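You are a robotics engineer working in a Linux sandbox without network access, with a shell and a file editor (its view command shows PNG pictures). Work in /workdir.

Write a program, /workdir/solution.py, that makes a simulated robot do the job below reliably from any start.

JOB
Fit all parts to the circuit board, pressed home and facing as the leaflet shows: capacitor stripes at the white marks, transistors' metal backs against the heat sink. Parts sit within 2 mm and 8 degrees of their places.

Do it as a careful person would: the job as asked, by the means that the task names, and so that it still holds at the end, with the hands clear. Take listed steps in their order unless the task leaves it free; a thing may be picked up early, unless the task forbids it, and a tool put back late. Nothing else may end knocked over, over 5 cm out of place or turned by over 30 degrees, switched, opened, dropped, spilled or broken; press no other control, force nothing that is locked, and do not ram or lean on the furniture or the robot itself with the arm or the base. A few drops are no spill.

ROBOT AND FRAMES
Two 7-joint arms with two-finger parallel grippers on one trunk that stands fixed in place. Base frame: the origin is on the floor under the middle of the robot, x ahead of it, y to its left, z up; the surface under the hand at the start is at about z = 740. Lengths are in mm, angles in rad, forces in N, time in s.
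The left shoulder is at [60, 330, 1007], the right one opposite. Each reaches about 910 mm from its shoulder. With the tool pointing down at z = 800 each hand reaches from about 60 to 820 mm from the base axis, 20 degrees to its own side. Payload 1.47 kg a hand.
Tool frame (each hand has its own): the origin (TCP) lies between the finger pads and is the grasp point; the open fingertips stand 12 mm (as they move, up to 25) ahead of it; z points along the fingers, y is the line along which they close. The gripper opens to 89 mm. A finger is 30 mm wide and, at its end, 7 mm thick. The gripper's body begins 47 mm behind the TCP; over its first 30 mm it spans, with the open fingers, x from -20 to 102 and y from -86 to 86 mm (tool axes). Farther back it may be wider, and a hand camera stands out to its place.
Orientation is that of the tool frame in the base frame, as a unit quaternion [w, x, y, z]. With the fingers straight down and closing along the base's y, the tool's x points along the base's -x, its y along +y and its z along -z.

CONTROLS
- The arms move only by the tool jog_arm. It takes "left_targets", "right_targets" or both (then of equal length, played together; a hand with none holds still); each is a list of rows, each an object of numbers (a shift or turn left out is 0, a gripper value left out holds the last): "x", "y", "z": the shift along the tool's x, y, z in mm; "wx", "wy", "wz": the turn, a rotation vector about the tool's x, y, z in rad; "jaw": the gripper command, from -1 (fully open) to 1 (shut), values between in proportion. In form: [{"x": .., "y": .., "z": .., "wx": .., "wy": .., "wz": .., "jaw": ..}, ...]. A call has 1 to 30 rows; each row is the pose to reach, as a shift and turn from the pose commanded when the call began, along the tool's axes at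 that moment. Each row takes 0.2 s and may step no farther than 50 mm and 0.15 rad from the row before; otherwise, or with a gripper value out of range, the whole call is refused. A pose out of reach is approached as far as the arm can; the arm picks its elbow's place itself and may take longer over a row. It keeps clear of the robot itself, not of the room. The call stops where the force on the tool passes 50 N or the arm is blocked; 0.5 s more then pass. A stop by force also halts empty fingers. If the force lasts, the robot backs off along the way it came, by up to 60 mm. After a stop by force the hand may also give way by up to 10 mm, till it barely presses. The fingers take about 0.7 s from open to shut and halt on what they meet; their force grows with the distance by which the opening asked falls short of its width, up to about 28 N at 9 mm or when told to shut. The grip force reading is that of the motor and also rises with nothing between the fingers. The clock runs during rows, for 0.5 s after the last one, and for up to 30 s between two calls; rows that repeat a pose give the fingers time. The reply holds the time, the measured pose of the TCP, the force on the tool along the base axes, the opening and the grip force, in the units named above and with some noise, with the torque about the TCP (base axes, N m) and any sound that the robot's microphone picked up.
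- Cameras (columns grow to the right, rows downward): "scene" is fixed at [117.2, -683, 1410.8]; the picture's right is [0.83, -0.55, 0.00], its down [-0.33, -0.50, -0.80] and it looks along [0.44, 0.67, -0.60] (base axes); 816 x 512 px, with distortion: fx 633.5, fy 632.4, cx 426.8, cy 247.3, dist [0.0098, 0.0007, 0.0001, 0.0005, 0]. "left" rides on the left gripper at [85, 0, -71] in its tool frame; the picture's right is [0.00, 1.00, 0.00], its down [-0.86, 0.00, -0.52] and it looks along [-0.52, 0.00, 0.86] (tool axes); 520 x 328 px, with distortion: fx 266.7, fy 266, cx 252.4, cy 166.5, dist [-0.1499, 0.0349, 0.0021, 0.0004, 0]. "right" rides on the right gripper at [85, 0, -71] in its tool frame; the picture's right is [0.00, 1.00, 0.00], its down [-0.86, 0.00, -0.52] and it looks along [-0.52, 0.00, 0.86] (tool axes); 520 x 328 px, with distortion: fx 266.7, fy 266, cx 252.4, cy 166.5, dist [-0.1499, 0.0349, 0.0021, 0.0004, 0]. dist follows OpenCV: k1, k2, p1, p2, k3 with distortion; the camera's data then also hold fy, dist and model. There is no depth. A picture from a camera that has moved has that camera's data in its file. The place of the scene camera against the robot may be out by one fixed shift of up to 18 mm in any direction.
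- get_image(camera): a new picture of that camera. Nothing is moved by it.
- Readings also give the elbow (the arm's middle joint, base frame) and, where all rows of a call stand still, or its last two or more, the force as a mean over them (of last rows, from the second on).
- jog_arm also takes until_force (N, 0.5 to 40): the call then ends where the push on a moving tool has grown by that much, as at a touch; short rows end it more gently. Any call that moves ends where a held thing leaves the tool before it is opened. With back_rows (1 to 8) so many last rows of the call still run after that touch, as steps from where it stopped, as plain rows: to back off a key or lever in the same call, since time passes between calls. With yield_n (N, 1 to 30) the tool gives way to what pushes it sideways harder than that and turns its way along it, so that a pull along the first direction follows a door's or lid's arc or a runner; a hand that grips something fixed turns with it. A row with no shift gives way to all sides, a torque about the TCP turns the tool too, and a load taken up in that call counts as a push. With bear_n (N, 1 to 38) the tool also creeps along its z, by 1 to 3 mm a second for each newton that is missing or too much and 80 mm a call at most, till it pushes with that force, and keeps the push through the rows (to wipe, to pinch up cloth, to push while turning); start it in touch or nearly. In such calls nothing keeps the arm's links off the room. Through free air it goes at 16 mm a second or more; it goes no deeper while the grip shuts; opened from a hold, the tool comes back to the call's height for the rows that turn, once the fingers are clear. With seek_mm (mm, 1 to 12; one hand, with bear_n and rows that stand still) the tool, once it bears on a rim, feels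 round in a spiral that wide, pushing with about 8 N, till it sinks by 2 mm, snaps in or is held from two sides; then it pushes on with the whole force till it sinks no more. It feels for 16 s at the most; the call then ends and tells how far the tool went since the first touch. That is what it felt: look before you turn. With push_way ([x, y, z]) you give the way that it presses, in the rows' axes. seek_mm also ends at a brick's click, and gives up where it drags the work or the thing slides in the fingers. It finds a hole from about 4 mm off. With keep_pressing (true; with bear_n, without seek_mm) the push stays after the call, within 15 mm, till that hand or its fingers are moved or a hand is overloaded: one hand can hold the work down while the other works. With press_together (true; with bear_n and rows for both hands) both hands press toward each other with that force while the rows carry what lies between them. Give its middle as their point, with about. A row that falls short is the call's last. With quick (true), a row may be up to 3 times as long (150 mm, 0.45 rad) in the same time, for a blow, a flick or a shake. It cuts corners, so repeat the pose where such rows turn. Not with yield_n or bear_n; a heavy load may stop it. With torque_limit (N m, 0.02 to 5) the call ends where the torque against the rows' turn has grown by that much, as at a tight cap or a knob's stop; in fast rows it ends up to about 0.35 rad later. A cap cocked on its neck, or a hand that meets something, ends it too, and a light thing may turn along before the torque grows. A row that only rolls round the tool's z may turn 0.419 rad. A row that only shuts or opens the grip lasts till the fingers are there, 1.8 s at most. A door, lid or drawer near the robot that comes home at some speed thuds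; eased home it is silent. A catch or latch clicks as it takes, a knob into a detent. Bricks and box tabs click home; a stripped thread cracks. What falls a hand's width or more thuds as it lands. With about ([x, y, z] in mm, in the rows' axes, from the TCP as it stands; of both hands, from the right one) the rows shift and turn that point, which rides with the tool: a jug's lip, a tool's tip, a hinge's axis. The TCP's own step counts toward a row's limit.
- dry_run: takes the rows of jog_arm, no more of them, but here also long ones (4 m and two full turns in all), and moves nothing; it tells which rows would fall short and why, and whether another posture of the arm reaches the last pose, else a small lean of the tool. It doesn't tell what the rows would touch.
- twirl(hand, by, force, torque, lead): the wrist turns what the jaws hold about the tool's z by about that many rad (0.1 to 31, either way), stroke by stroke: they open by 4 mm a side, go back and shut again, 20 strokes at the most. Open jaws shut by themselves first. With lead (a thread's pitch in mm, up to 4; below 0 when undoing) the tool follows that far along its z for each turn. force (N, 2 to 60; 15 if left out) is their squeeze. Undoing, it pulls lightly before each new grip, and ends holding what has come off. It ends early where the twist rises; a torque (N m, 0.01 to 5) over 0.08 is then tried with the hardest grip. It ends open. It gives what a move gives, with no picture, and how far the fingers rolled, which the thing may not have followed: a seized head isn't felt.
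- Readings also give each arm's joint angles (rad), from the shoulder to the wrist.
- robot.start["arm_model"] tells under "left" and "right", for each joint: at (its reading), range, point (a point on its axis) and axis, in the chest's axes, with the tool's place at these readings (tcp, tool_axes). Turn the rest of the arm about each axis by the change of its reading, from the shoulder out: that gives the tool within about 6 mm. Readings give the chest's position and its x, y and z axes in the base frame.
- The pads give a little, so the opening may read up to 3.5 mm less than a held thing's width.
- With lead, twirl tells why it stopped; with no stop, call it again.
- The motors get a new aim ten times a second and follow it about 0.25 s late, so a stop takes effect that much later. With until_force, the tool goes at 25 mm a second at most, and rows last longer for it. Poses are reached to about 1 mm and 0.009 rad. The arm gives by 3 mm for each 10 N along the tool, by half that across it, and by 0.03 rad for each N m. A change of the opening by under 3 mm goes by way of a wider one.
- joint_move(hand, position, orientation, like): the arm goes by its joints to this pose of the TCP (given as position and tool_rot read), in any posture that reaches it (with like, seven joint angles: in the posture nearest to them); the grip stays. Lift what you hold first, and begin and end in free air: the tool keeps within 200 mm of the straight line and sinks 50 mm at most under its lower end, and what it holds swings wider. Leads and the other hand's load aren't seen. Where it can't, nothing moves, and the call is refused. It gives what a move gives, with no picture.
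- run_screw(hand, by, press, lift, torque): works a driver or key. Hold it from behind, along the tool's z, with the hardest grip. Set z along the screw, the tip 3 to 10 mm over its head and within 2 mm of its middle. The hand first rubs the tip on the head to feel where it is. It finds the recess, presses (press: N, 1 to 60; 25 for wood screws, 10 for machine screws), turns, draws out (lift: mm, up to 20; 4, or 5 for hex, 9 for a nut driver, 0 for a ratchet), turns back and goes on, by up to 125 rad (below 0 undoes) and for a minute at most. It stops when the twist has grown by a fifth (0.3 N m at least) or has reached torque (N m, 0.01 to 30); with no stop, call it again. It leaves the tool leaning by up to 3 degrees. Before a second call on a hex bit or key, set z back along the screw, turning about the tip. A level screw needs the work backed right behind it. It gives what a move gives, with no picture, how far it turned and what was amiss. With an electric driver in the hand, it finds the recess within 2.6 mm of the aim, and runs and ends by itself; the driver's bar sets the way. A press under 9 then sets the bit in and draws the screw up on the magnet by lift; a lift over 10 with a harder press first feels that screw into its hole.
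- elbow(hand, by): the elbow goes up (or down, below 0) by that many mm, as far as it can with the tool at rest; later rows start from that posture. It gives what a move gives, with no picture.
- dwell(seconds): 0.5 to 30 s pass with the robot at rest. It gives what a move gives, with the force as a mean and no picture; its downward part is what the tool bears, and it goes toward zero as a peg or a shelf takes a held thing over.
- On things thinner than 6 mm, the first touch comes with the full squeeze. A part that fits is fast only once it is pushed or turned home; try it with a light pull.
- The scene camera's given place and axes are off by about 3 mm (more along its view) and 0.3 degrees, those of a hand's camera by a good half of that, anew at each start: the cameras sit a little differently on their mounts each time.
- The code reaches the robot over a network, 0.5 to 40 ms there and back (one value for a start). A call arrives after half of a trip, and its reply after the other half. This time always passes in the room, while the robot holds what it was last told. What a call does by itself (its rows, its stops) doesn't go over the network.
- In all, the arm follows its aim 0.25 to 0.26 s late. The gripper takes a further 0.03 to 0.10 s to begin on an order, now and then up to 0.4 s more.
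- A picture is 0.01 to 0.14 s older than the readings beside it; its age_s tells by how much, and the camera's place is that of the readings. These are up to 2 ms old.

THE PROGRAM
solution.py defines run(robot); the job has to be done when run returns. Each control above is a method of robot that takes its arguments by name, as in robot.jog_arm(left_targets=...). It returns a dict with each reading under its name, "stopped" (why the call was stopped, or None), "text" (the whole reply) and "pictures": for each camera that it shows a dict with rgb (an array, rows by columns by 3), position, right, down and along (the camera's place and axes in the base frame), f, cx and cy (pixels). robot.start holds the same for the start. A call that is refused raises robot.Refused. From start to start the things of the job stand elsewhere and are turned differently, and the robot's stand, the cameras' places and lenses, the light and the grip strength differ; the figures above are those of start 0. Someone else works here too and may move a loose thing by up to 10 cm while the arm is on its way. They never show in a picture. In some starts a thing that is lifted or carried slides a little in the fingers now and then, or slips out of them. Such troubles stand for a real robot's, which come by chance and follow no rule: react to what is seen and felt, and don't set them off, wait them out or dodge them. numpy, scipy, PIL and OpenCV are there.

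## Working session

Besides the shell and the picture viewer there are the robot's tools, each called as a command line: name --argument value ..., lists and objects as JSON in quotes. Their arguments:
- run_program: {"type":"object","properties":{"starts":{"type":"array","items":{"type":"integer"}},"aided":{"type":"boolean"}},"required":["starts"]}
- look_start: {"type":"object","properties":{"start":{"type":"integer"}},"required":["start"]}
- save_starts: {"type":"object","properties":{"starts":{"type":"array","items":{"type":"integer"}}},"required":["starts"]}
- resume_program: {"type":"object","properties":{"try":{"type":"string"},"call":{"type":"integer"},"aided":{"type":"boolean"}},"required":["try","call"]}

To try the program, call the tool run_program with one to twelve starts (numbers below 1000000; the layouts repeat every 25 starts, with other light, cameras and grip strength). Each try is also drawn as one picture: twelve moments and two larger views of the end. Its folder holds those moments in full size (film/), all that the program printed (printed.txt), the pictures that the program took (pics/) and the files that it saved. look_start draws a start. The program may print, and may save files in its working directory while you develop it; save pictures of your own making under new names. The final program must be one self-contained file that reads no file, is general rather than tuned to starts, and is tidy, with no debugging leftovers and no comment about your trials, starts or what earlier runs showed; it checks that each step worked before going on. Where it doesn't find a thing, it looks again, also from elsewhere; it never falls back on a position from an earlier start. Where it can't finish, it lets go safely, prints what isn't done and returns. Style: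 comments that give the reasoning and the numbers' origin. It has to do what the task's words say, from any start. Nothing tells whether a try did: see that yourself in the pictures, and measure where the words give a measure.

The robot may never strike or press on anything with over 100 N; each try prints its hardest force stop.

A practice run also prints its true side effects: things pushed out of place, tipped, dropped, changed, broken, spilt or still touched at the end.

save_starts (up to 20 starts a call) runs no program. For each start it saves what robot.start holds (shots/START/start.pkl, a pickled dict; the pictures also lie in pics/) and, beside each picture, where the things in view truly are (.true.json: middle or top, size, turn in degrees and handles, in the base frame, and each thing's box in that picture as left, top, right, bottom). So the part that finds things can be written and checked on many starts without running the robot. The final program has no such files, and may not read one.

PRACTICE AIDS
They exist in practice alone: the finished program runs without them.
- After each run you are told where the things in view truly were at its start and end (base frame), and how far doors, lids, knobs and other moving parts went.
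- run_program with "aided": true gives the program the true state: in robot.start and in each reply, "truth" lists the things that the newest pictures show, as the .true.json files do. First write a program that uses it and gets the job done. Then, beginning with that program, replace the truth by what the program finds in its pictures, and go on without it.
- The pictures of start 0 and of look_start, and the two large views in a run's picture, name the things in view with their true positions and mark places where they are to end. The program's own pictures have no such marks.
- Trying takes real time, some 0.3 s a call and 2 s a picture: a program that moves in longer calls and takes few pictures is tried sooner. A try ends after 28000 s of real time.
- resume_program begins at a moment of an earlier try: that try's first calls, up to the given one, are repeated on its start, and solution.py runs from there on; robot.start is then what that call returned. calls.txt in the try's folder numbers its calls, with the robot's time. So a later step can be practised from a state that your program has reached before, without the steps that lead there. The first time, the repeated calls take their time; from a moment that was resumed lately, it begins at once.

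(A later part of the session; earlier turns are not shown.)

```bash
cd /workdir; cat src/m2*.py
```

```text
# ---------------------------------------------------------------- the parts
# A part's frame has its origin where it meets the board (or its socket), and the board's
# axes when it faces as the leaflet shows.

class Prism:
    """A convex outline (anticlockwise, in the two axes after axis) drawn out along axis."""

    def __init__(self, outline, axis, span, stuff, edges=True):
        self.stuff = stuff
        low, high = (np.roll(np.c_[np.full(len(outline), s), outline], axis, 1) for s in span)
        n = len(outline)
        self.corners = np.r_[low, high]
        self.faces = [np.array([low[k - 1], low[k], high[k], high[k - 1]]) for k in range(n)] + [low[::-1], high]
        self.normals = np.array([unit(np.cross(f[1] - f[0], f[2] - f[1])) for f in self.faces])
        self.offsets = np.array([f[0] @ m for f, m in zip(self.faces, self.normals)])
        m = self.normals
        self.edges = [e for k in range(n) for e in ((low[k - 1], low[k], m[k], m[n]),
                                                    (high[k - 1], high[k], m[k], m[n + 1]),
                                                    (low[k], high[k], m[k], m[(k + 1) % n])) if edges]

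    def depth(self, points):
        """How deep points lie inside."""
        return (self.offsets - points @ self.normals.T).min(-1)


def block(x, y, z, stuff, edges=True):
    return Prism([(x[0], y[0]), (x[1], y[0]), (x[1], y[1]), (x[0], y[1])], 2, z, stuff, edges)


def rod(centre, radius, axis, span, stuff, sides=24):
    return Prism(centre + radius * compass(np.arange(sides) * 2 * np.pi / sides)[:, :2], axis, span, stuff)


def about(middle, size):
    return middle - size / 2, middle + size / 2


def pins(ys, length, thick=1.1, wide=1.1, top=0):
    return [block(about(0, thick), about(y, wide), (-length, top), PIN) for y in ys]


def even_fractions(n):
    """n points spread evenly over the unit square (the R2 sequence)."""
    return (0.5 + np.arange(n)[:, None] * [0.7548776662, 0.5698402910]) % 1


AROUND = compass(2.399963 * np.arange(200), np.arcsin(np.linspace(-0.995, 0.995, 200)))  # even directions
CUBE_TURNS = Rotation.create_group("O").as_matrix()
HALF_TURNS = np.array([np.eye(3), turn(np.pi * X), turn(np.pi * Y), turn(np.pi * Z)])


class Kind:
    """A kind of part: its looks, its bulk, where the pads may take it and where it belongs.

    boxes: its bulk. holds: (closing axis, width, box that the pads may press on, extra cost).
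    lookalikes: turns about its middle that leave the outline much the same.
    either_way: it may also be fitted turned by half a turn.
    """

    def __init__(self, name, prisms, boxes, holds, homes, lookalikes, either_way=False, spacing=1.0):
        self.name, self.prisms, self.boxes, self.holds = name, prisms, np.array(boxes), holds
        self.homes = [shift(p) for p in homes]
        self.round = len(holds) > 6  # the pads may take it from any side
        self.ways = [np.eye(4), pose(turn(np.pi * Z))] if either_way else [np.eye(4)]
        self.corners = np.concatenate([p.corners for p in prisms])
        self.pin_length, self.height = -self.corners[:, 2].min(), self.corners[:, 2].max()
        self.middle = self.boxes[0, :3, 3]
        self.radius = norm(self.corners - self.middle, axis=1).max()
        self.lookalikes = shift(self.middle) @ pose(lookalikes) @ shift(-self.middle)
        self.materials = sorted({p.stuff for p in prisms})
        self.sample_faces(spacing)
        self.sample_edges(1.3 * spacing)
        self.main = np.bincount(self.layers, self.areas).argmax()  # the material that shows most
        self.boxes[:, 3, 3] = self.stuff = self.materials[self.main]

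    def buried(self, points, own, depth):
        return np.any([p.depth(points) > depth for p in self.prisms if p is not own], 0)

    def sample_faces(self, spacing):
        """Points spread over the outer surface, and a few of them for quick searches."""
        rows = []
        for prism in self.prisms:
            for face, normal in zip(prism.faces, prism.normals):
                a, b = face[1:-1] - face[0], face[2:] - face[0]
                areas = np.cumsum(norm(np.cross(a, b), axis=1)) / 2
                n = int(np.ceil(areas[-1] / spacing ** 2))
                k = np.searchsorted(areas, (np.arange(n) + 0.5) / n * areas[-1])
                f = even_fractions(n)
                f = np.where(f.sum(1, keepdims=True) > 1, 1 - f, f)
                points = face[0] + f[:, :1] * a[k] + f[:, 1:] * b[k]
                points = points[~self.buried(points + 0.02 * normal, prism, 0)]
                rest = *normal, areas[-1] / n, self.materials.index(prism.stuff)
                rows.append(np.c_[points, np.tile(rest, (len(points), 1))])
        rows = np.concatenate(rows)
        self.points, self.normals, self.areas, self.layers = rows[:, :3], rows[:, 3:6], rows[:, 6], rows[:, 7].astype(int)
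        # Pins and marks tell which way a part faces, so they get more than their share of weight and points.
        self.areas *= np.clip((np.bincount(self.layers, self.areas) / self.areas.sum()) ** -0.5 / 2.5, 1, 5)[self.layers]
        density = np.bincount(self.layers, self.areas)[self.layers] ** -0.5
        total = np.cumsum(self.areas * density)
        self.few = np.searchsorted(total, (np.arange(400) + 0.5) / 400 * total[-1])
        self.few_areas = np.float32([np.maximum(self.normals[self.few] @ d, 0) * total[-1] / 400 / density[self.few]
                                     * ~self.hidden(self.points[self.few], 200 * d) for d in AROUND])

    def sample_edges(self, spacing):
        """Points on the edges: place, direction, the two faces' normals and the length they stand for."""
        rows = []
        for prism in (p for p in self.prisms if p.edges):
            own = []
            for a, b, m1, m2 in prism.edges:
                n = int(np.ceil(norm(b - a) / spacing))
                own += [np.r_[a + (k + 0.5) / n * (b - a), unit(b - a), m1, m2, norm(b - a) / n]
                        for k in range(n) if norm(b - a) > 0.7]
            own = np.array(own)
            # An edge that runs over another prism is buried just outside both of its faces.
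            sunk = self.buried(own[:, :3] + 0.1 * (own[:, 6:9] + own[:, 9:12]), prism, 0)
            rows.append(own[~sunk])
        self.edges = np.concatenate(rows)

    def hidden(self, points, eye):
        """Which of its points the part itself hides from an eye (all in its own frame)."""
        hidden = np.zeros(len(points), bool)
        for prism in (p for p in self.prisms if np.ptp(p.corners, axis=0).min() > 1.2):
            start = prism.normals @ points.T - prism.offsets[:, None] + 0.15
            end = (prism.normals @ eye - prism.offsets + 0.15)[:, None]
            t = start / (start - end + 1e-9)
            enter = np.where(start > 0, np.where(end < 0, t, 2), 0).max(0)
            hidden |= enter < np.where((start <= 0) & (end > 0), t, 1).min(0)
        return hidden


def hold(axis, x, y, z, extra=0.0):
    bulk = box(x, y, z)
    return np.eye(3)[axis], 2 * bulk[3, axis], bulk, extra


def transistor():
    body = (-2.5, 2.5), (-8, 8), (5, 26)
    prisms = [block(*body, BLACK), block((2, 2.6), (-6.8, 6.8), (6.5, 24.5), METAL)] + pins((-5.45, 0, 5.45), 7, 0.6, 1.2, 5)
    return Kind("transistor", prisms, [box(*body), box((-0.5, 0.5), (-6, 6), (-7, 5))], [hold(0, *body), hold(1, *body, 0.5)],
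                [(38.35, y, 0) for y in (54, 18, -18, -54)], HALF_TURNS, spacing=0.7)


def heat_sink():
    body = (-9.7, 9.7), (-74.7, 74.7), (0, 37.6)
    fins = block((-6, 9.75), (-72.7, 72.7), (-0.05, 37.65), FINS, edges=False)
    return Kind("heat sink", [block(*body, GOLD), fins] + pins((-64, 64), 8, 2.6, 2.6),
                [box(*body)] + [box((-1.5, 1.5), about(y, 3), (-8, 0)) for y in (-64, 64)],
                [hold(0, *body), hold(2, *body)], [(52, 0, 0)], HALF_TURNS, spacing=2.0)


def capacitor():
    stripe = 12.6 * compass(rad(np.linspace(57, 123, 5)))[:, :2]
    prisms = [rod((0, 0), 12.5, 2, (0, 32), BLUE), rod((0, 0), 10.3, 2, (31.5, 32.1), WHITE),
              Prism(stripe, 2, (1.5, 31), WHITE), block((-4.3, 4.3), (8, 12.5), (31.5, 32.3), WHITE)] + pins((-5, 5), 6)
    # Three slabs stand for the round can.
    slabs = [placed(pose(turn(rad(a) * Z)), box((-12.5, 12.5), (-6, 6), (0, 32))[None])[0] for a in (0, 60, 120)]
    holds = [(compass(a), 25, placed(pose(turn(a * Z)), box((-12.5, 12.5), (-1, 1), (1, 31))[None])[0], 0)
             for a in rad(np.arange(0, 180, 15))]
    spins = turn(rad(np.arange(0, 360, 20))[:, None] * Z)
    return Kind("capacitor", prisms, slabs + [box((-0.7, 0.7), (-5.7, 5.7), (-6, 0))], holds,
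                [(-2, y, 0) for y in (80, 40, 0)], np.r_[spins, turn(np.pi * X) @ spins])


def relay():
    body = (-13.7, 13.7), (-13.7, 13.7), (0, 24.5)
    blades = [block(about(8, 0.8), about(0, 6.3), (-9.5, 0), PIN)] + [
        block(about(x, 6.3), about(y, 0.8), (-9.5, 0), PIN) for x, y in ((-1.2, 8.5), (-1.2, -8.5), (-7.5, 0))]
    text = [block((0.8, 4.6), (-7.5, 7.5), (24, 24.55), PRINT, False), block((-4.6, -0.8), (-10.5, 10.5), (24, 24.55), PRINT, False)]
    return Kind("relay", [block(*body, BLACK)] + blades + text, [box(*body), box((-11, 8.5), (-9, 9), (-9.5, 0))],
                [hold(0, *body), hold(1, *body), hold(2, (-9, 8), (-8, 8), (-9.5, 24.5), 4)], [(-2, -82, 10.5)], CUBE_TURNS)


def choke():
    foot = (-8, 8), (-13, 13), (0, 2.5)
    prisms = [rod((0, 15.7), 12.6, 0, (-5, 5), COPPER),
              block(*foot, BLACK)] + pins((-8, 8), 6, 1.3, 1.3)
    ring = [placed(pose(turn(rad(a) * X), 15.7 * Z), box((-6.5, 6.5), (-13, 13), (-6.2, 6.2))[None])[0] for a in (0, 60, 120)]
    holds = [hold(0, (-6.3, 6.3), (-8, 8), (8, 25.5)), hold(1, (-5, 5), (-13, 13), (0, 17))]
    return Kind("choke", prisms, ring + [box(*foot), box((-0.7, 0.7), (-8.7, 8.7), (-6, 0))], holds,
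                [(-2, -40, 0)], turn(rad(np.arange(0, 360, 30))[:, None] * X), either_way=True)


def terminal():
    body = (-7, 7), (-13, 13), (0, 18)
    prisms = ([Prism([(0, -7), (11, -7), (18, -4), (18, 7), (0, 7)], 1, (-13, 13), GREEN)] + pins((-6.5, 6.5), 6, 1.2, 1.2)
              + [block((-7.1, -6.5), about(y, 7), (2.5, 9.5), BLACK) for y in (-6.5, 6.5)]
              + [rod((1.5, y), 3, 2, (17.5, 19), METAL, 12) for y in (-6.5, 6.5)])
    holds = [hold(0, (-7, 7), (-13, 13), (0, 11)), hold(1, (-6, 7), (-13, 13), (0, 18)), hold(2, (-1, 1), (-7, 7), (-6, 19), 5)]
    return Kind("terminal", prisms, [box(*body), box((-0.7, 0.7), (-7.2, 7.2), (-6, 0))], holds,
                [(-52, y, 0) for y in (84, 48)], CUBE_TURNS[abs(CUBE_TURNS[:, 1, 1]) > 0.5])


def fuse(name, stuff, y):
    body = (-4.3, 4.3), (-14.5, 14.5), (0, 21)
    prisms = ([block((-3.6, 3.6), (-14.5, 14.5), (0, 18), stuff), block((-4.4, 4.4), (-14.5, 14.5), (18, 21), stuff)]
              + pins((-8.25, 8.25), 9, 0.8, 8))
    return Kind(name, prisms, [box(*body), box((-0.5, 0.5), (-12.3, 12.3), (-9, 0))],
                [hold(0, *body), hold(1, *body), hold(2, (-0.5, 0.5), (-12, 12), (-9, 21), 4)],
                [(-50, y, 10.5)], CUBE_TURNS[CUBE_TURNS[:, 0, 0] > 0.5], either_way=True)


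def logic_card():
    sheet = (-0.8, 0.8), (-18, 18), (0, 26)
    header, chip = ((-2.5, 2.5), (-17, 17), (0, 3)), ((-3.3, -0.5), (-7, 7), (7, 19))
    tabs = [block((-0.8, 0.8), y, (-7, 0), METAL) for y in ((-15, -6.2), (-1.1, 15))]
    return Kind("logic card", [block(*sheet, RED), block(*header, BLACK), block(*chip, BLACK)] + tabs,
                [box(*sheet), box(*header), box(*chip), box((-0.8, 0.8), (-15, 15), (-7, 0))],
                [hold(0, *sheet), hold(1, *sheet, 0.5)], [(-50, 2, 8.5)], HALF_TURNS)


def kinds_in_order():
    """The kinds of parts in the order of the leaflet's steps."""
    return [transistor(), heat_sink(), capacitor(), relay(), choke(), terminal(),
            fuse("yellow fuse", YELLOW, -83), fuse("orange fuse", ORANGE, -44), logic_card()]


class Part:
    """One part, where it was last seen."""

    def __init__(self, kind, T):
        self.kind, self.pose = kind, T
        self.home = None  # its place on the board, once it is fitted
        self.failed_grasps = []

    @property
    def fitted(self):
        return self.home is not None

    @property
    def middle(self):
        return apply(self.pose, self.kind.middle)

    def boxes(self):
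        return placed(self.pose, self.kind.boxes)
```

```bash
cd /workdir; cat src/m5*.py
```

```text
# ---------------------------------------------------------------- hands and arms

OPEN = 89.0  # the widest opening, from the task
CAMERA = np.array([85.0, 0, -71])  # its place and view in the tool frame, from the task
CAMERA_VIEW = unit([-0.5165, 0, 0.8563])
PAD_HALF = 15.5  # half a finger's width
GIVE = 0.3  # by so much the opening reads less than what is held
FINGER_BOXES = 8  # so many of the hand's boxes are fingers and their links


def tip(width):
    """How far the fingertips stand ahead of the TCP: they swing on links 55 mm long."""
    return np.sqrt(55.0 ** 2 - (35.5 - (OPEN - np.minimum(width, OPEN)) / 2) ** 2) - 30


def hand_boxes(width, opened=None):
    """The hand in its tool frame; with opened, all that the fingers sweep between the two."""
    inner, outer, end = width / 2, (opened or width) / 2, tip(width)
    back = tip(opened or width) - 41
    fingers = [box((-x, x), (s * a, s * b), z, FINGER) for x, a, b, z in (
        (PAD_HALF, inner, outer + 6.5, (back, end)),  # pad
        (8.5, inner + 6.5, outer + 14, (back, end - 8)),  # rib
        (14, inner, outer + 32, (back - 13, end - 41)),  # knuckle
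        (14, 0, max(57, outer + 45), (-70, back - 13))) for s in (1, -1)]
    return np.array(fingers + [
        box((-26, 34), (-54, 54), (-80, -42)), box((-38, 40), (-54, 54), (-155, -70)),  # body
        box((-58, -30), (-25, 25), (-122, -80)),  # plug
        box((72, 113), (-16, 16), (-100, -62), FINGER), box((30, 95), (-8, 8), (-145, -88), FINGER),  # camera
        box((-46, 46), (-46, 46), (-300, -150))])  # wrist


def downward_turns(leans, step):
    """Tool rotations that lean from straight down by these degrees to eight sides, each rolled all round."""
    tilts = [rad(a) * compass(t) for a in leans for t in (rad(np.arange(0, 360, 45)) if a else [0])]
    return (turn(tilts)[:, None] @ turn(rad(np.arange(0, 360, step))[:, None] * Z) @ DOWN).reshape(-1, 3, 3)


def limb(a, b, radius):
    """Boxes round the stretches from a to b."""
    T = pose(facing(b - a, Z + 0.01 * X), (a + b) / 2)
    T[:, 3, :2], T[:, 3, 2], T[:, 3, 3] = radius, norm(b - a, axis=1) / 2 + 0.7 * radius, UNKNOWN
    return T


class Arm:
    """One arm: its kinematics, what it holds and its ways of moving."""

    def __init__(self, cell, side):
        self.cell, self.side = cell, side
        self.sign = 1 if side == "left" else -1
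        self.other = None
        self.held = None  # the part in the fingers
        self.grip = None  # its pose in the tool frame
        self.held_width = 0.0  # the opening read when it was taken
        self.parked = False
        self.balance = np.zeros(3)  # its camera's colour cast
        self.model = cell.robot.start["arm_model"][side]
        self.zero, self.range = np.array(self.model["at"]), np.array(self.model["range"])
        self.set_frames(shift((0, 0, TABLE_HEIGHT - TABLE)), np.eye(4))

    def set_frames(self, base, mount):
        """base: the board's pose in this arm's readings; mount: the camera's true pose against its given one."""
        self.base, self.mount = base, mount
        start, m = self.cell.robot.start, self.model
        chest = inv(base) @ pose(np.array(start["chest axes"]).T, start["chest position"])
        self.points = apply(chest, m["point"])
        self.axes = unit(np.array(m["axis"]) @ chest[:3, :3].T)
        K = np.cross(np.eye(3), self.axes[:, None])
        self.rodrigues = np.stack([np.broadcast_to(np.eye(3), K.shape), K, K @ K], 1).reshape(7, 3, 9)
        self.tool_at_zero = chest @ pose(Rotation.from_matrix(np.array(m["tool_axes"]).T).as_matrix(), m["tcp"])
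        self.shoulder = self.points[1]

    def reading(self, name):
        return self.cell.readings[f"{self.side}_{name}"]

    @property
    def tool(self):
        w, *xyz = self.reading("tool_rot")
        return inv(self.base) @ pose(Rotation.from_quat([*xyz, w]).as_matrix(), self.reading("position"))

    @property
    def width(self):
        return self.reading("gripper_width")

    @property
    def joints(self):
        return np.array(self.reading("joint angles"))

    def forward(self, q):
        """Tool poses, and the joints' points and axes, for a stack of joint angles."""
        d = (q - self.zero).T
        turns = (np.stack([np.ones_like(d), np.sin(d), 1 - np.cos(d)], -1) @ self.rodrigues).reshape(7, len(q), 3, 3)
        for j in range(1, 7):
            turns[j] = turns[j - 1] @ turns[j]
        # A joint's own turn leaves its point and its axis where they are.
        axes, links = ((turns.reshape(7, 3 * len(q), 3) @ v[..., None]).reshape(7, len(q), 3) for v in (
            self.axes, np.diff(self.points, axis=0, append=self.tool_at_zero[None, :3, 3])))
        ends = self.points[0] + np.cumsum(links, 0)
        return pose(turns[6] @ self.tool_at_zero[:3, :3], ends[6]), (ends - links).swapaxes(0, 1), axes.swapaxes(0, 1)

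    def solve(self, T, rounds=22):
        """Joint angles for tool poses, elbow up, and how awkward they are (inf: out of reach).

        Damped least squares. The spare freedom keeps the arm in one upright plane, except
        where the upper arm leans back: then it leans straight back, not out toward the wall.
        """
        wrist = apply(T, (0, 0, -250)) - self.shoulder
        q = np.tile([0, 0.2, 0, 1.3, 0, 1.0, 0], (len(T), 1))
        heading = np.arctan2(wrist[:, 1], wrist[:, 0])
        q[:, 0] = heading * self.axes[0, 2]
        cost = np.full(len(T), np.inf)
        live = np.flatnonzero(norm(wrist, axis=1) < 760)
        if not len(live):
            return q, cost
        goal, a = T[live], q[live]
        now, _, axes = self.forward(a)
        roll = now[:, :3, :3].swapaxes(1, 2) @ goal[:, :3, :3]
        a[:, 6] += (np.arctan2(roll[:, 1, 0] - roll[:, 0, 1], roll[:, 0, 0] + roll[:, 1, 1])
                    * (axes[:, 6] * now[:, :3, 2]).sum(1))
        for k in range(rounds):
            now, points, axes = self.forward(a)
            error = np.c_[(goal - now)[:, :3, 3] / 300,
                          cross(now[:, :3, :3].swapaxes(1, 2), goal[:, :3, :3].swapaxes(1, 2)).sum(1) / 2]
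            Jt = np.concatenate([cross(axes, now[:, None, :3, 3] - points) / 300, axes], 2)
            J = Jt.swapaxes(1, 2)
            wish = np.zeros_like(a)
            if k < rounds - 4:
                back = np.clip((0.15 - a[:, 1]) / 0.4, 0, 1) * (heading[live] * self.sign < 0)
                wish[:, 0], wish[:, 2] = -0.6 * back * a[:, 0], -0.6 * (1 - back) * a[:, 2]
            step = wish + (Jt @ np.linalg.solve(J @ Jt + 1e-3 * np.eye(6),
                                                error[..., None] - J @ wish[..., None]))[..., 0]
            a += step * np.minimum(1, 0.6 / (abs(step).max(1, keepdims=True) + 1e-9))
            a[:, :6] = np.clip(a[:, :6], self.range[:6, 0] + 0.1, self.range[:6, 1] - 0.1)
        a[:, 6] = (a[:, 6] + np.pi) % (2 * np.pi) - np.pi
        # The elbow is all but straight at 0.65, the wrist's axes line up at 0, the roll ends at 3.05.
        good = ((norm(error, axis=1) < 0.004) & (angle(inv(now) @ goal) < 0.1)
                & (a[:, 3] > 0.68) & (abs(a[:, 6]) < 2.92))
        awkward = (3 * np.maximum(0, 0.95 - a[:, 3]) + 4 * np.maximum(0, 0.4 - abs(a[:, 5]))
                   + np.maximum(0, abs(a[:, 6]) - 2.5) + 0.5 * np.maximum(0, abs(a[:, 4]) - 1.6)
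                   + 2 * np.maximum(0, a[:, 5] - 2.4))
        q[live], cost[live] = a, np.where(good, awkward, np.inf)
        return q, cost

    def links(self, q):
        """Boxes round the upper arm, the elbow, the forearm and the wrist's motor."""
        _, p, axes = self.forward(q)
        along = axes[:, 4] * np.sign(((p[:, 4] - p[:, 3]) * axes[:, 4]).sum(1, keepdims=True))
        bend = p[:, 4] - 340 * along
        return np.stack([limb(p[:, 1], p[:, 2], 62), limb(bend, p[:, 4], 50),
                         limb(p[:, 3] - 85 * axes[:, 3], p[:, 3] + 85 * axes[:, 3], 50),
                         limb(p[:, 4] - 35 * axes[:, 5], p[:, 4] + 35 * axes[:, 5], 48)], 1)

    def load(self):
        """The hand and what it holds, in the tool frame."""
        boxes = hand_boxes(self.width)
        return np.concatenate([boxes, placed(self.grip, self.held.kind.boxes)]) if self.held else boxes

    def body(self, q, T=None, load=None):
        """All boxes of the arm in these postures."""
        T = self.forward(q)[0] if T is None else T
        return np.concatenate([placed(T, self.load() if load is None else load), self.links(q)], 1)

    def body_now(self):
        return self.body(self.joints[None], self.tool[None])[0]

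    def lost_hold(self):
        return self.width < 0.5 * self.held_width - 0.3

    def photograph(self):
        return Picture(self.cell.robot.get_image(camera=self.side)["pictures"][self.side], self)

    def jog(self, rows, **guards):
        self.parked &= all(set(row) == {"jaw"} for row in rows)
        return self.cell.command("jog_arm", **{f"{self.side}_targets": rows}, **guards)

    def set_width(self, width):
        if width < OPEN or self.width < OPEN - 3:
            self.jog([{"jaw": float(np.clip(1 - 2 * width / OPEN, -1, 1))}])

    def slide(self, T, step=25.0, rest=1, **guards):
        """Goes straight to a pose by steps of so many mm a row; returns why it stopped early, or None."""
        D = inv(self.tool) @ T
        whole = np.r_[D[:3, 3], Rotation.from_matrix(D[:3, :3]).as_rotvec()]
        n = int(np.clip(np.ceil(max(norm(whole[:3]) / step, norm(whole[3:]) / 0.12)), 1, 30 - rest))
        rows = [dict(zip(("x", "y", "z", "wx", "wy", "wz"), map(float, whole * min(1, (k + 1) / n))))
                for k in range(n + rest)]
        return self.jog(rows, **guards)["stopped"]

    def nudge(self, by, **options):
        """Slides by a shift along the board's axes."""
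        return self.slide(shift(by) @ self.tool, **options)

    def path_is_free(self, a, b, obstacles):
        """Whether the joints may go evenly from a to b, also by joint_move's own limits."""
        s = np.linspace(0, 1, 6 + int(8 * abs(a - b).max()))[:, None]
        q = a + s * (b - a)
        T = self.forward(q)[0]
        p = T[:, :3, 3]
        if norm(p - p[0] - s * (p[-1] - p[0]), axis=1).max() > 180 or p[:, 2].min() < p[[0, -1], 2].min() - 40:
            return False
        body = self.body(q, T)
        for boxes in obstacles:  # it keeps 20 mm away, or draws away where an end of the path is nearer
            room = gaps(body, boxes)
            ends = np.where(s[:, 0] < 0.5, room[0], room[-1])
            if (room < np.minimum(20, ends - 2 + 40 * np.minimum(s, 1 - s)[:, 0])).any():
                return False
        return True

    def travel(self, T):
        """Goes to a pose through free air, by way of higher poses where the direct way is not clear."""
        def raised(P):
            return shift(110 * Z + 60 * unit((self.shoulder - P[:3, 3]) * (1, 1, 0))) @ P

        stops = np.array([self.tool, T, raised(self.tool), raised(T), self.rest_pose(), self.rest_pose(True)])
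        q, cost = self.solve(stops)
        q[0], obstacles, known = self.joints, (self.cell.things(), self.cell.unexplored, self.other.body_now()), {}
        if np.isinf(cost[1]):
            raise Setback("a pose is out of reach")

        def free(leg):
            if leg not in known:
                known[leg] = np.isfinite(cost[leg[1]]) and self.path_is_free(q[leg[0]], q[leg[1]], obstacles)
            return known[leg]

        at = 0
        for vias in ([], [3], [2], [2, 3], [5], [5, 3], [2, 5], [2, 5, 3], [4], [4, 3], [2, 4], [2, 4, 3],
                     [4, 5], [2, 4, 5, 3]):
            legs = list(itertools.pairwise([at] + [v for v in vias if v != at] + [1]))
            if not all(map(free, legs)):
                continue
            for leg in legs:
                if not self.swing(stops[leg[1]], q[leg[1]]):
                    known[leg] = False
                    break
                at = leg[1]
            if at == 1:
                return
        raise Setback("no free way for the arm")

    def swing(self, T, q):
        """Goes by the joints to a pose and posture; False if the robot refuses.

        With a load, joint_move takes no turn of much over 2.5 rad, so long ways are cut up.
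        """
        way = np.linspace(self.joints, q, 13)
        poses = self.forward(way)[0]
        turning = max(angle(inv(poses[:-1]) @ poses[1:]).sum(), abs(way[-1] - way[0]).max())
        legs = min(4, int(turning / 2.2) + 1) if self.held else 1
        poses[-1], self.parked = T, False
        for k in range(12 // legs, 13, 12 // legs):
            goal = self.base @ poses[k]
            *xyz, w = Rotation.from_matrix(goal[:3, :3]).as_quat()
            try:
                reply = self.cell.command("joint_move", hand=self.side, position=goal[:3, 3].tolist(),
                                          orientation=[float(c) for c in (w, *xyz)], like=way[k].tolist())
            except self.cell.robot.Refused:
                return False
            if reply["stopped"]:
                raise Setback(f"the arm was stopped on its way: {reply['stopped']}")
        return True

    def roll_to(self, angle7):
        """Turns the last joint alone."""
        q = np.r_[self.joints[:6], angle7]
        now, then = self.forward(np.array([self.joints, q]))[0]
        if not self.swing(self.tool @ inv(now) @ then, q):
            raise Setback("the wrist could not be turned")

    def rest_pose(self, ahead=False):
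        """High up beside the arm's own shoulder, or ahead of it; the wrist's roll is in mid-range."""
        place = (400, self.sign * 270, 1020) if ahead else (300, self.sign * 380, 1020)
        return inv(self.base) @ pose(turn(np.pi * Z) @ DOWN, place)

    def draw_elbow_in(self):
        """Takes the posture that solve() prefers, with the tool where it is."""
        q, cost = self.solve(self.tool[None])
        q[0, 6] = np.clip(self.joints[6] + (q[0, 6] - self.joints[6] + np.pi) % (2 * np.pi) - np.pi, -2.9, 2.9)
        T = self.forward(q)[0][0]
        if norm(T[:3, 3] - self.tool[:3, 3]) < 20:
            self.swing(T, q[0])

    def park(self):
        if not self.parked:
            self.travel(self.rest_pose())
            self.parked = True

    def viewpoints(self, target, distance, leans=(0, 20, 40)):
        """Reachable, free tool poses whose camera looks at target: poses, view directions, joints, costs."""
        R, obstacles = downward_turns(leans, 30), self.cell.obstacles()
        views = R @ CAMERA_VIEW
        T = pose(R, target - distance * views - R @ CAMERA)
        keep = (views[:, 2] < -0.6) & (gaps(placed(T, hand_boxes(OPEN)), obstacles) > 22)
        T, views = T[keep], views[keep]
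        q, cost = self.solve(T)
        keep = np.isfinite(cost) & (gaps(self.links(q), obstacles) > 25)
        return T[keep], views[keep], q[keep], (cost + np.arccos(np.clip(-T[:, 2, 2], -1, 1)))[keep]

    def photograph_from(self, poses, q):
        """Pictures from these poses, always going on to the nearest one; unreachable ones are left out."""
        todo, pictures = list(range(len(poses))), []
        if todo:
            self.other.park()
            self.set_width(OPEN)
        while todo:
            k = min(todo, key=lambda k: abs(q[k] - self.joints).max())
            todo.remove(k)
            try:
                self.travel(poses[k])
            except Setback:
                continue
            pictures.append(self.photograph())
        return pictures
```

```bash
cd /workdir; cat src/m6*.py src/m7*.py
```

```text
# ---------------------------------------------------------------- the workplace

class Cell:
    """The robot, and all that is known about the things on the bench."""

    def __init__(self, robot):
        self.robot, self.readings = robot, robot.start
        self.left, self.right = self.arms = [Arm(self, "left"), Arm(self, "right")]
        self.left.other, self.right.other = self.right, self.left
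        self.kinds, self.parts = kinds_in_order(), []
        self.snapped = False  # whether a part was heard to snap home
        self.bench = self.leaflet = np.zeros((0, 4, 4))
        # Where the hands don't go for lack of knowledge: at first, low over the bench and into its far half.
        self.unexplored = np.array([box((200, 1200), (-900, 900), (-90, 60)), box((660, 1200), (-900, 900), (0, 260))])

    def command(self, name, **arguments):
        self.readings = getattr(self.robot, name)(**arguments)
        self.snapped |= "snap" in self.readings["text"]
        return self.readings

    def fixed(self):
        """The bench, the leaflet and the scene camera."""
        camera = apply(inv(self.right.base), self.robot.start["pictures"]["scene"]["position"])
        return np.concatenate([self.bench, self.leaflet, box(*(camera[:, None] + [-40, 40]))[None]])

    def things(self, but=None):
        """The boxes of all that stands on the bench."""
        held = [arm.held for arm in self.arms]
        return np.concatenate([self.fixed()] + [p.boxes() for p in self.parts if p is not but and p not in held])

    def obstacles(self):
        return np.concatenate([self.things(), self.unexplored])

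    def loose(self, but):
        return np.concatenate([np.zeros((0, 4, 4))] + [p.boxes() for p in self.parts if not p.fitted and p is not but])

    def nearer_arm(self, point):
        return min(self.arms, key=lambda arm: norm(point - arm.shoulder))

    def find_board(self):
        """Looks from above till the board shows, and takes its frame for both arms."""
        for arm in self.arms:
            arm.draw_elbow_in()
        for x, y, lean in ((420, 0, -12), (420, -150, 0), (420, 150, 0), (330, 0, -25), (520, 0, -20)):
            arm = self.left if y > 0 else self.right
            # The camera is on the robot's side of the hand, so that it looks down and ahead.
            T = pose(turn(-rad(lean) * Y) @ DOWN, (x, y, 320))
            for picture in arm.photograph_from([T], arm.solve(T[None])[0]):
                for board in rough_board_poses(picture)[:1]:
                    for a in self.arms:
                        a.set_frames(a.base @ board, a.mount)
                    self.bench = np.concatenate([BENCH, ROOM])
                    # The leaflet stands somewhere behind the tray.
                    behind = placed(shift((170, 0, TABLE)) @ pose(LEAFLET_LEAN), box((0, 200), (-630, 630), (0, 310))[None])
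                    self.unexplored = np.concatenate([LOOSE_LAYER, behind])
                    return arm
        raise Setback("the circuit board was not found")

    def calibrate(self, arm):
        """Five views of the board with the wrist turned far apart fix the camera's place on the hand."""
        pictures, taken = [], []
        for count in (5, 3, 3):
            T, views, q, cost = arm.viewpoints(np.zeros(3), 215, (0, 15, 30))
            features = np.c_[T[:, :3, 0], 1.5 * views]
            k = spread_out(features, cost - 3 * views[:, 2] ** 2, count, taken, 2.0)
            taken += list(features[k])
            pictures += arm.photograph_from(T[k], q[k])
            if calibrate(arm, pictures) >= 4:
                return pictures
        raise Setback(f"the {arm.side} camera could not be calibrated on the board")

    def overview(self, arm, scatter=0.0):
        """Pictures of the arm's half of the bench, each from another side than its neighbours."""
        poses, joints, taken = [], [], []
        for x, y in ((-130, 70), (-130, 230), (-120, 400), (20, 420), (-10, 300), (0, 170), (150, 70), (160, 230), (150, 390)):
            place = np.array([x, arm.sign * y, MAT_TOP]) + RANDOM.normal(0, scatter, 3) * (1, 1, 0)
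            T, views, q, cost = arm.viewpoints(place, 250, (0, 20))
            for k in spread_out(views, cost - 3 * views[:, 2] ** 2 + RANDOM.normal(0, scatter / 60, len(T)), 1, taken[-2:], 0.6):
                poses.append(T[k])
                joints.append(q[k])
                taken.append(views[k])
        return arm.photograph_from(poses, joints)

    def survey(self):
        """Finds the board, the leaflet and the parts."""
        first, pictures = self.find_board(), []
        for arm in (first, first.other):
            pictures += self.calibrate(arm)[::3]
            own = self.overview(arm)
            arm.balance = colour_balance(own)
            pictures += own
        T, sureness = find_leaflet(pictures)
        if sureness > 0.5:
            self.leaflet, self.unexplored = placed(T, LEAFLET), LOOSE_LAYER
        self.search(pictures)

    def search(self, pictures):
        """Looks in these pictures for the parts whose places are not known."""
        wanted = {kind: len(kind.homes) - sum(p.kind is kind for p in self.parts) for kind in self.kinds}
        self.parts += find_parts(wanted, pictures, self.things())

    def loose_parts(self, kind):
        """The parts of a kind that are still to be fitted; if none is known, the whole bench is searched."""
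        for attempt in range(4):
            parts = [p for p in self.parts if p.kind is kind and not p.fitted]
            if parts:
                return parts
            if attempt == 1:  # it may have been taken for something else
                self.parts = [p for p in self.parts if p.fitted]
            if attempt < 3:
                self.search(self.overview(self.left, 35) + self.overview(self.right, 35))
        return []

    def close_pictures(self, place, radius, count=3):
        """Pictures of a place from different sides, as close as the open hand can safely come."""
        arm, pictures = self.nearer_arm(place), []
        for arm, distance in itertools.product((arm, arm.other), 165 + 0.65 * radius + np.array([0, 50])):
            T, views, q, cost = arm.viewpoints(place, distance)
            others = self.things()
            others = others[norm(others[:, :3, 3] - place, axis=1) > 0.6 * radius]
            # Views that something stands in the way of cost more.
            cost += [3 * np.mean(cast(eye, unit(place + 8 * AROUND[100::20] - eye), others)[0] < distance - radius)
                     for eye in apply(T, CAMERA)]
            k = spread_out(views, cost + RANDOM.normal(0, 0.3, len(T)), count - len(pictures))
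            pictures += arm.photograph_from(T[k], q[k])
            if len(pictures) == count:
                break
        return pictures

    def look_at(self, part):
        """Measures a loose part and its neighbours from close by. What is no longer there is forgotten."""
        pictures = self.close_pictures(part.middle, part.kind.radius)
        near = [p for p in self.parts if not p.fitted and p is not part
                and norm(p.middle - part.middle) < p.kind.radius + part.kind.radius + 30]
        for p in near + [part]:
            fit = locate(p.kind, p.middle, pictures, self.things(but=p), seeds=[p.pose])
            if fit and fit.quality > 0.8:
                p.pose = fit.pose
            elif p is part:
                self.parts.remove(p)
        self.search(pictures)
        if part not in self.parts:
            raise Setback("it is not where it was seen")


# ---------------------------------------------------------------- choosing grasps
# A grasp is the tool's pose in the part's frame, the width held and a cost. Costs are in
# one loose unit: 1 is about what a lean of 35 degrees or a 4 mm shallow grip adds in risk.

GRASP = np.dtype([("pose", float, (4, 4)), ("width", float), ("cost", float)])
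PASS_COST = 2.5  # of handing a part from one hand to the other
ABOVE = 52.0  # so high over its home, a part's pins clear the heat sink, the tallest part
PICK_SPARE, RELEASE_SPARE = 2.5, 1.3  # the least that each finger stands off a part when the hand is open


def grasp_list(rows):
    return np.array(rows, GRASP).view(np.recarray)


def joined(*lists):
    return np.concatenate(lists).view(np.recarray)


def with_costs(grasps, cost):
    grasps = grasps.copy()
    grasps.cost = cost
    return grasps


def sample(grasps, count):
    """Some of the grasps that are possible: the cheapest, and others of every sort."""
    grasps = grasps[np.isfinite(grasps.cost)]
    order = np.argsort(grasps.cost)
    return grasps[np.r_[order[:count // 4], RANDOM.permutation(order[count // 4:])][:count]]


def hands(T, widths, spare):
    """The boxes of hands at these tool poses, with all that they sweep when opened by spare a side."""
    boxes = np.empty((len(T), len(hand_boxes(OPEN)), 4, 4))
    for width in set(widths):
        boxes[widths == width] = placed(T[widths == width], hand_boxes(width, width + 2 * spare))
    return boxes


def without_clashes(kind, grasps):
    """Nothing but the pads may touch the part; its boxes are up to 1.5 mm too large where it is round."""
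    return grasps[gaps(hands(grasps.pose, grasps.width + 3.2, 0)[:, :4], kind.boxes, 1) > 0]


@functools.cache
def square_grasps(kind):
    """Grasps on opposite faces: every 15 degrees round each closing axis, at several depths and side shifts."""
    rows = []
    for axis, width, bulk, extra in kind.holds:
        points = (np.indices((9, 9, 9)).reshape(3, -1).T / 4 - 1) * bulk[3, :3] @ bulk[:3, :3].T
        points = points[abs(points @ axis) < 0.01]
        for z in turn(rad(np.arange(0, 360, 15))[:, None] * axis) @ (X if abs(axis[2]) > 0.5 else Z):
            R = facing(z, np.cross(axis, z))
            across, _, along = (points @ R).T
            half, deep = across.max(), 2 * along.max()
            sides = [0, 17, -17, 36, -36] if half > 40 else [0] + [
                s * (half + PAD_HALF - covered) for covered in (7, 10, 14, 19) if covered < 2 * half - 3 for s in (1, -1)]
            for side, depth in itertools.product(sides, {*np.minimum([5.5, 7, 9, 12, 16, 21], deep + 4), deep - 1.6, deep - 2.3}):
                end = depth - deep / 2
                inside = np.minimum(np.minimum(end - along, along - end + 30), PAD_HALF - abs(across - side))
                if inside.max() > np.clip(deep - 2.5, 1, 3.5) and depth < 30:
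                    touched = points[inside > 0]
                    length = np.sqrt(12 * touched.var(0).sum()) + 0.1
                    lever = norm(bulk[:3, 3] + touched.mean(0) - kind.middle)
                    cost = extra + 4 / inside.max() + 6 / length + lever / 40
                    T = pose(R, bulk[:3, 3] + R @ (side, 0, end - tip(width)))
                    rows += [(T, width, cost), (T @ pose(turn(np.pi * Z)), width, cost)]
    return without_clashes(kind, grasp_list(rows))


def rough_grasps(part):
    """Grasps from above on whatever sticks out, for a part whose faces can't be got at. It will turn in them."""
    kind, rows = part.kind, []
    points = np.r_[kind.corners, kind.points[kind.few]]
    for R in part.pose[:3, :3].T @ np.array([R for R in downward_turns((0, 15, 30, 45), 15) if abs(R[2, 1]) < 0.3]):
        p = (points - kind.middle) @ R
        for side, depth in itertools.product((0, 9, -9, 16, -16), (2.7, 3.6, 5, 7, 10, 14, 20)):
            end = p[:, 2].min() + depth
            inside = np.minimum(end - p[:, 2], PAD_HALF - abs(p[:, 0] - side))
            near, firm = p[inside > -1, 1], p[inside > min(2.5, depth / 2)]
            # The widest points must lie well inside the pads, and so nearly opposite that friction holds.
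            if len(firm) and max(5, np.ptp(near) - 1) < np.ptp(firm[:, 1]) < 70:
                a, b = (firm[s * firm[:, 1] > (s * firm[:, 1]).max() - 0.7].mean(0) for s in (1, -1))
                width, skew = np.ceil(np.ptp(near)), norm((a - b)[::2]) / (a - b)[1]
                T = pose(R, kind.middle + R @ (side, (near.max() + near.min()) / 2, end - tip(width)))
                rows += [(T, width, 3 + 8 * skew + 10 / depth + norm(a + b) / 40)] * int(skew < 0.6)
    return grasp_list(rows)


def lean(T):
    return np.arccos(np.clip(-T[..., 2, 2], -1, 1))


def hovering(arm, T):
    """The pose that a hand comes to a grasp from: above all loose parts, and easier to reach."""
    return shift(15 * Z + 15 * unit((arm.shoulder - T[..., :3, 3]) * (1, 1, 0))) @ T @ shift(-55 * Z)


def reach_costs(arm, P, grasps, picking, obstacles):
    """What it costs to pick up or to fit a part at P with these grasps; inf where it can't be done.

    obstacles: sets of boxes, each with the least gap that the open hand must leave to it.
    """
    T = P @ grasps.pose
    most_lean, spare, before = (62, PICK_SPARE, hovering(arm, T)) if picking else (48, RELEASE_SPARE, shift(ABOVE * Z) @ T)
    cost = np.where(lean(T) < rad(most_lean), grasps.cost + (lean(T) / rad(35)) ** 2, np.inf)
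    for boxes, least in obstacles:
        k = np.flatnonzero(np.isfinite(cost))
        if len(k) and len(boxes):
            near = boxes[gaps(boxes[:, None], box(*(P[:3, 3, None] + [-330, 330]))[None], 1) < 1]
            gap = gaps(hands(T[k], grasps.width[k], spare), near, 4)
            cost[k] += np.where(gap > least, 0.06 * (4 - gap) ** 2 + 3 * (gap < 1), np.inf)
    # Solving for the joints is slow, so only the 150 best and 350 others are tried.
    k = np.argsort(cost)[:np.isfinite(cost).sum()]
    k = np.r_[k[:150], RANDOM.permutation(k[150:])[:350]]
    total, awkward = np.full(len(cost), np.inf), np.zeros(len(cost))
    for poses in (T, before):
        q, more = arm.solve(poses[k])
        awkward[k] += more / 2
        k = k[np.isfinite(more) & (gaps(arm.links(q), obstacles[0][0], 15) >= 15)]
    total[k] = cost[k] + awkward[k]
    return total


def passing_costs(givers, takers):
    """For each pair of grasps, the taker's cost plus that of passing; inf where the jaws would meet."""
    def jaws(grasps):
        boxes = grasps.pose @ shift((tip(grasps.width)[:, None] - 20) * Z)
        boxes[:, 3, :3] = np.array([PAD_HALF, 6.5, 20]) + grasps.width[:, None] / 2 * Y
        return boxes[:, None]

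    i, j = np.indices((len(givers), len(takers))).reshape(2, -1)
    # The hands' bodies need their fingers to point at least 70 degrees apart.
    apart = np.arccos(np.clip((givers.pose[i, :3, 2] * takers.pose[j, :3, 2]).sum(1), -1, 1))
    gap = np.full(len(i), -1.0)
    k = np.flatnonzero(apart > rad(70))
    gap[k] = gaps(jaws(givers)[i[k]], jaws(takers)[j[k]], 5)
    cost = PASS_COST + takers.cost[j] + 0.1 * (5 - gap) ** 2 + 0.3 * abs(apart - rad(105))
    return np.where(gap > 1.8, cost, np.inf).reshape(len(givers), len(takers))


class Plan:
    """The ways to bring a part of one kind to one home, as things stand on the board."""

    def __init__(self, cell, kind, home):
        self.cell, self.kind, self.home = cell, kind, home
        self.hard = np.concatenate([cell.fixed()] + [p.boxes() for p in cell.parts if p.fitted])
        self.grasps, self.known_takers = square_grasps(kind), {}
        self.fitters = {arm: sample(with_costs(self.grasps, self.fitting_costs(arm, self.grasps).min(0)), 160)
                        for arm in cell.arms}

    def fitting_costs(self, arm, grasps, least=1.2):
        """Of pressing the part home with these grasps, for each way that it may face."""
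        off_centre = norm(apply(grasps.pose, 18 * Z)[:, :2], axis=1) / 40
        return np.array([reach_costs(arm, self.home @ way, grasps, False, [(self.hard, least)]) + off_centre
                         for way in self.kind.ways])

    def takers(self, arm):
        """Grasps with which this arm may take the part over: to fit it, or to hand it back."""
        if arm not in self.known_takers:
            grasps = sample(self.grasps, 400)
            back = passing_costs(grasps, self.fitters[arm.other]).min(1, initial=np.inf)
            self.known_takers[arm] = joined(self.fitters[arm], sample(with_costs(grasps, grasps.cost + back), 140))
        return self.known_takers[arm]

    def picks(self, arm, part, grasps):
        """Those of the grasps that pick the part up, the best first, with the cost of the whole way home."""
        # The fingers may brush other loose parts aside.
        costs = reach_costs(arm, part.pose, grasps, True, [(self.hard, 1.2), (self.cell.loose(part), -4)])
        grasps = sample(with_costs(grasps, costs), 400)
        onward = self.fitting_costs(arm, with_costs(grasps, 0)).min(0)
        if len(grasps) and (grasps.cost + onward).min() > 4:
            onward = np.minimum(onward, passing_costs(grasps, self.takers(arm.other)).min(1, initial=np.inf))
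        # A part that can't be brought home from where it lies can still be laid down elsewhere.
        grasps.cost += np.minimum(onward, 15)
        return grasps[np.argsort(grasps.cost)]

    def best_pick(self, part):
        """The arm and the grasp to pick the part up with. Grasps like those that failed on it cost more."""
        best = None
        for rough in (False, True):
            if rough and best and best[1].cost < 14:
                break
            grasps = rough_grasps(part) if rough else self.grasps
            for failed in part.failed_grasps:
                grasps = with_costs(grasps, grasps.cost + 3 * (abs(grasps.pose[:, :3, 1] @ failed[:3, 1]) > 0.9)
                                    * (1 + (grasps.pose[:, :3, 2] @ failed[:3, 2] > 0.9)) / 2)
            for arm in self.cell.arms:
                for grasp in self.picks(arm, part, grasps)[:1]:
                    if not best or grasp.cost < best[1].cost:
                        best = arm, grasp
        if not best:
            raise Setback("no hand can get at it")
        return best

    def handover(self, giver, held):
        """The best taker's grasp for a part held so, and the part's pose for the handover; or None."""
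        takers = self.takers(giver.other)
        takers = with_costs(takers, passing_costs(held, takers)[0])
        takers = takers[np.isfinite(takers.cost)]
        takers = takers[gaps(hands(takers.pose, takers.width, 4), hands(held.pose, held.width, 4)[0], 2) > 1.5]
        for taker in takers[np.argsort(takers.cost)][:12]:
            P = meeting_pose(giver, held[0], taker, self.kind)
            if P is not None:
                return taker, P
        return None


def stations(cell):
    """Places for the hands to meet, and their costs: low, and best over the foam, in case a part falls."""
    places = np.array(list(itertools.product((-110, -40), (-200, -100, 0, 100, 200), (90, 130, 180))), float)
    between = np.mean([arm.shoulder[1] for arm in cell.arms])
    return places, places[:, 2] / 150 + 0.3 * (support(places) != FOAM_TOP) + abs(places[:, 1] - between) / 400


def meeting_pose(giver, given, taken, kind):
    """A pose of the part in which both arms reach their grasps, each coming from its own side; or None."""
    a, b = given.pose[:3, 2], taken.pose[:3, 2]
    # Turned so, the fingers form a V that opens upward; it may also lean and swivel.
    V = facing(-giver.sign * Y, -Z) @ facing(a - b, a + b + (0.003, 0.002, 0.001)).T
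    leans = np.arange(0, 360, 30) if norm(a + b) < 0.8 else np.arange(-60, 61, 20)
    R = np.array([turn(rad(swivel) * Z) @ turn(rad(tip_over) * X) @ turn(rad(roll) * Y) @ V
                  for swivel in (-30, 0, 30) for tip_over in (-20, 0, 20) for roll in leans])
    places, cost = stations(giver.cell)
    i, j = RANDOM.integers((len(R), len(places)), size=(260, 2)).T
    P, cost = pose(R[i], places[j] - R[i] @ kind.middle), cost[j]
    obstacles, bodies = giver.cell.obstacles(), []
    for arm, grasp, back in ((giver.other, taken, 60), (giver, given, 60), (giver.other, taken, 0), (giver, given, 0)):
        T = P @ grasp.pose @ shift(-back * Z)
        q, awkward = arm.solve(T)
        body = arm.body(q, T, hand_boxes(grasp.width, grasp.width + 12))
        keep = np.isfinite(awkward) & (gaps(body, obstacles, 25) > 24)
        P, cost, bodies = P[keep], (cost + awkward / 2 + lean(T) ** 2 / 8)[keep], [b[keep] for b in bodies + [body]]
    # The last five boxes are the wrist and the links.
    cost[np.minimum(gaps(bodies[2][:, -5:], bodies[3]), gaps(bodies[3][:, -5:], bodies[2])) < 20] = np.inf
    return P[cost.argmin()] if np.isfinite(cost).any() else None
```

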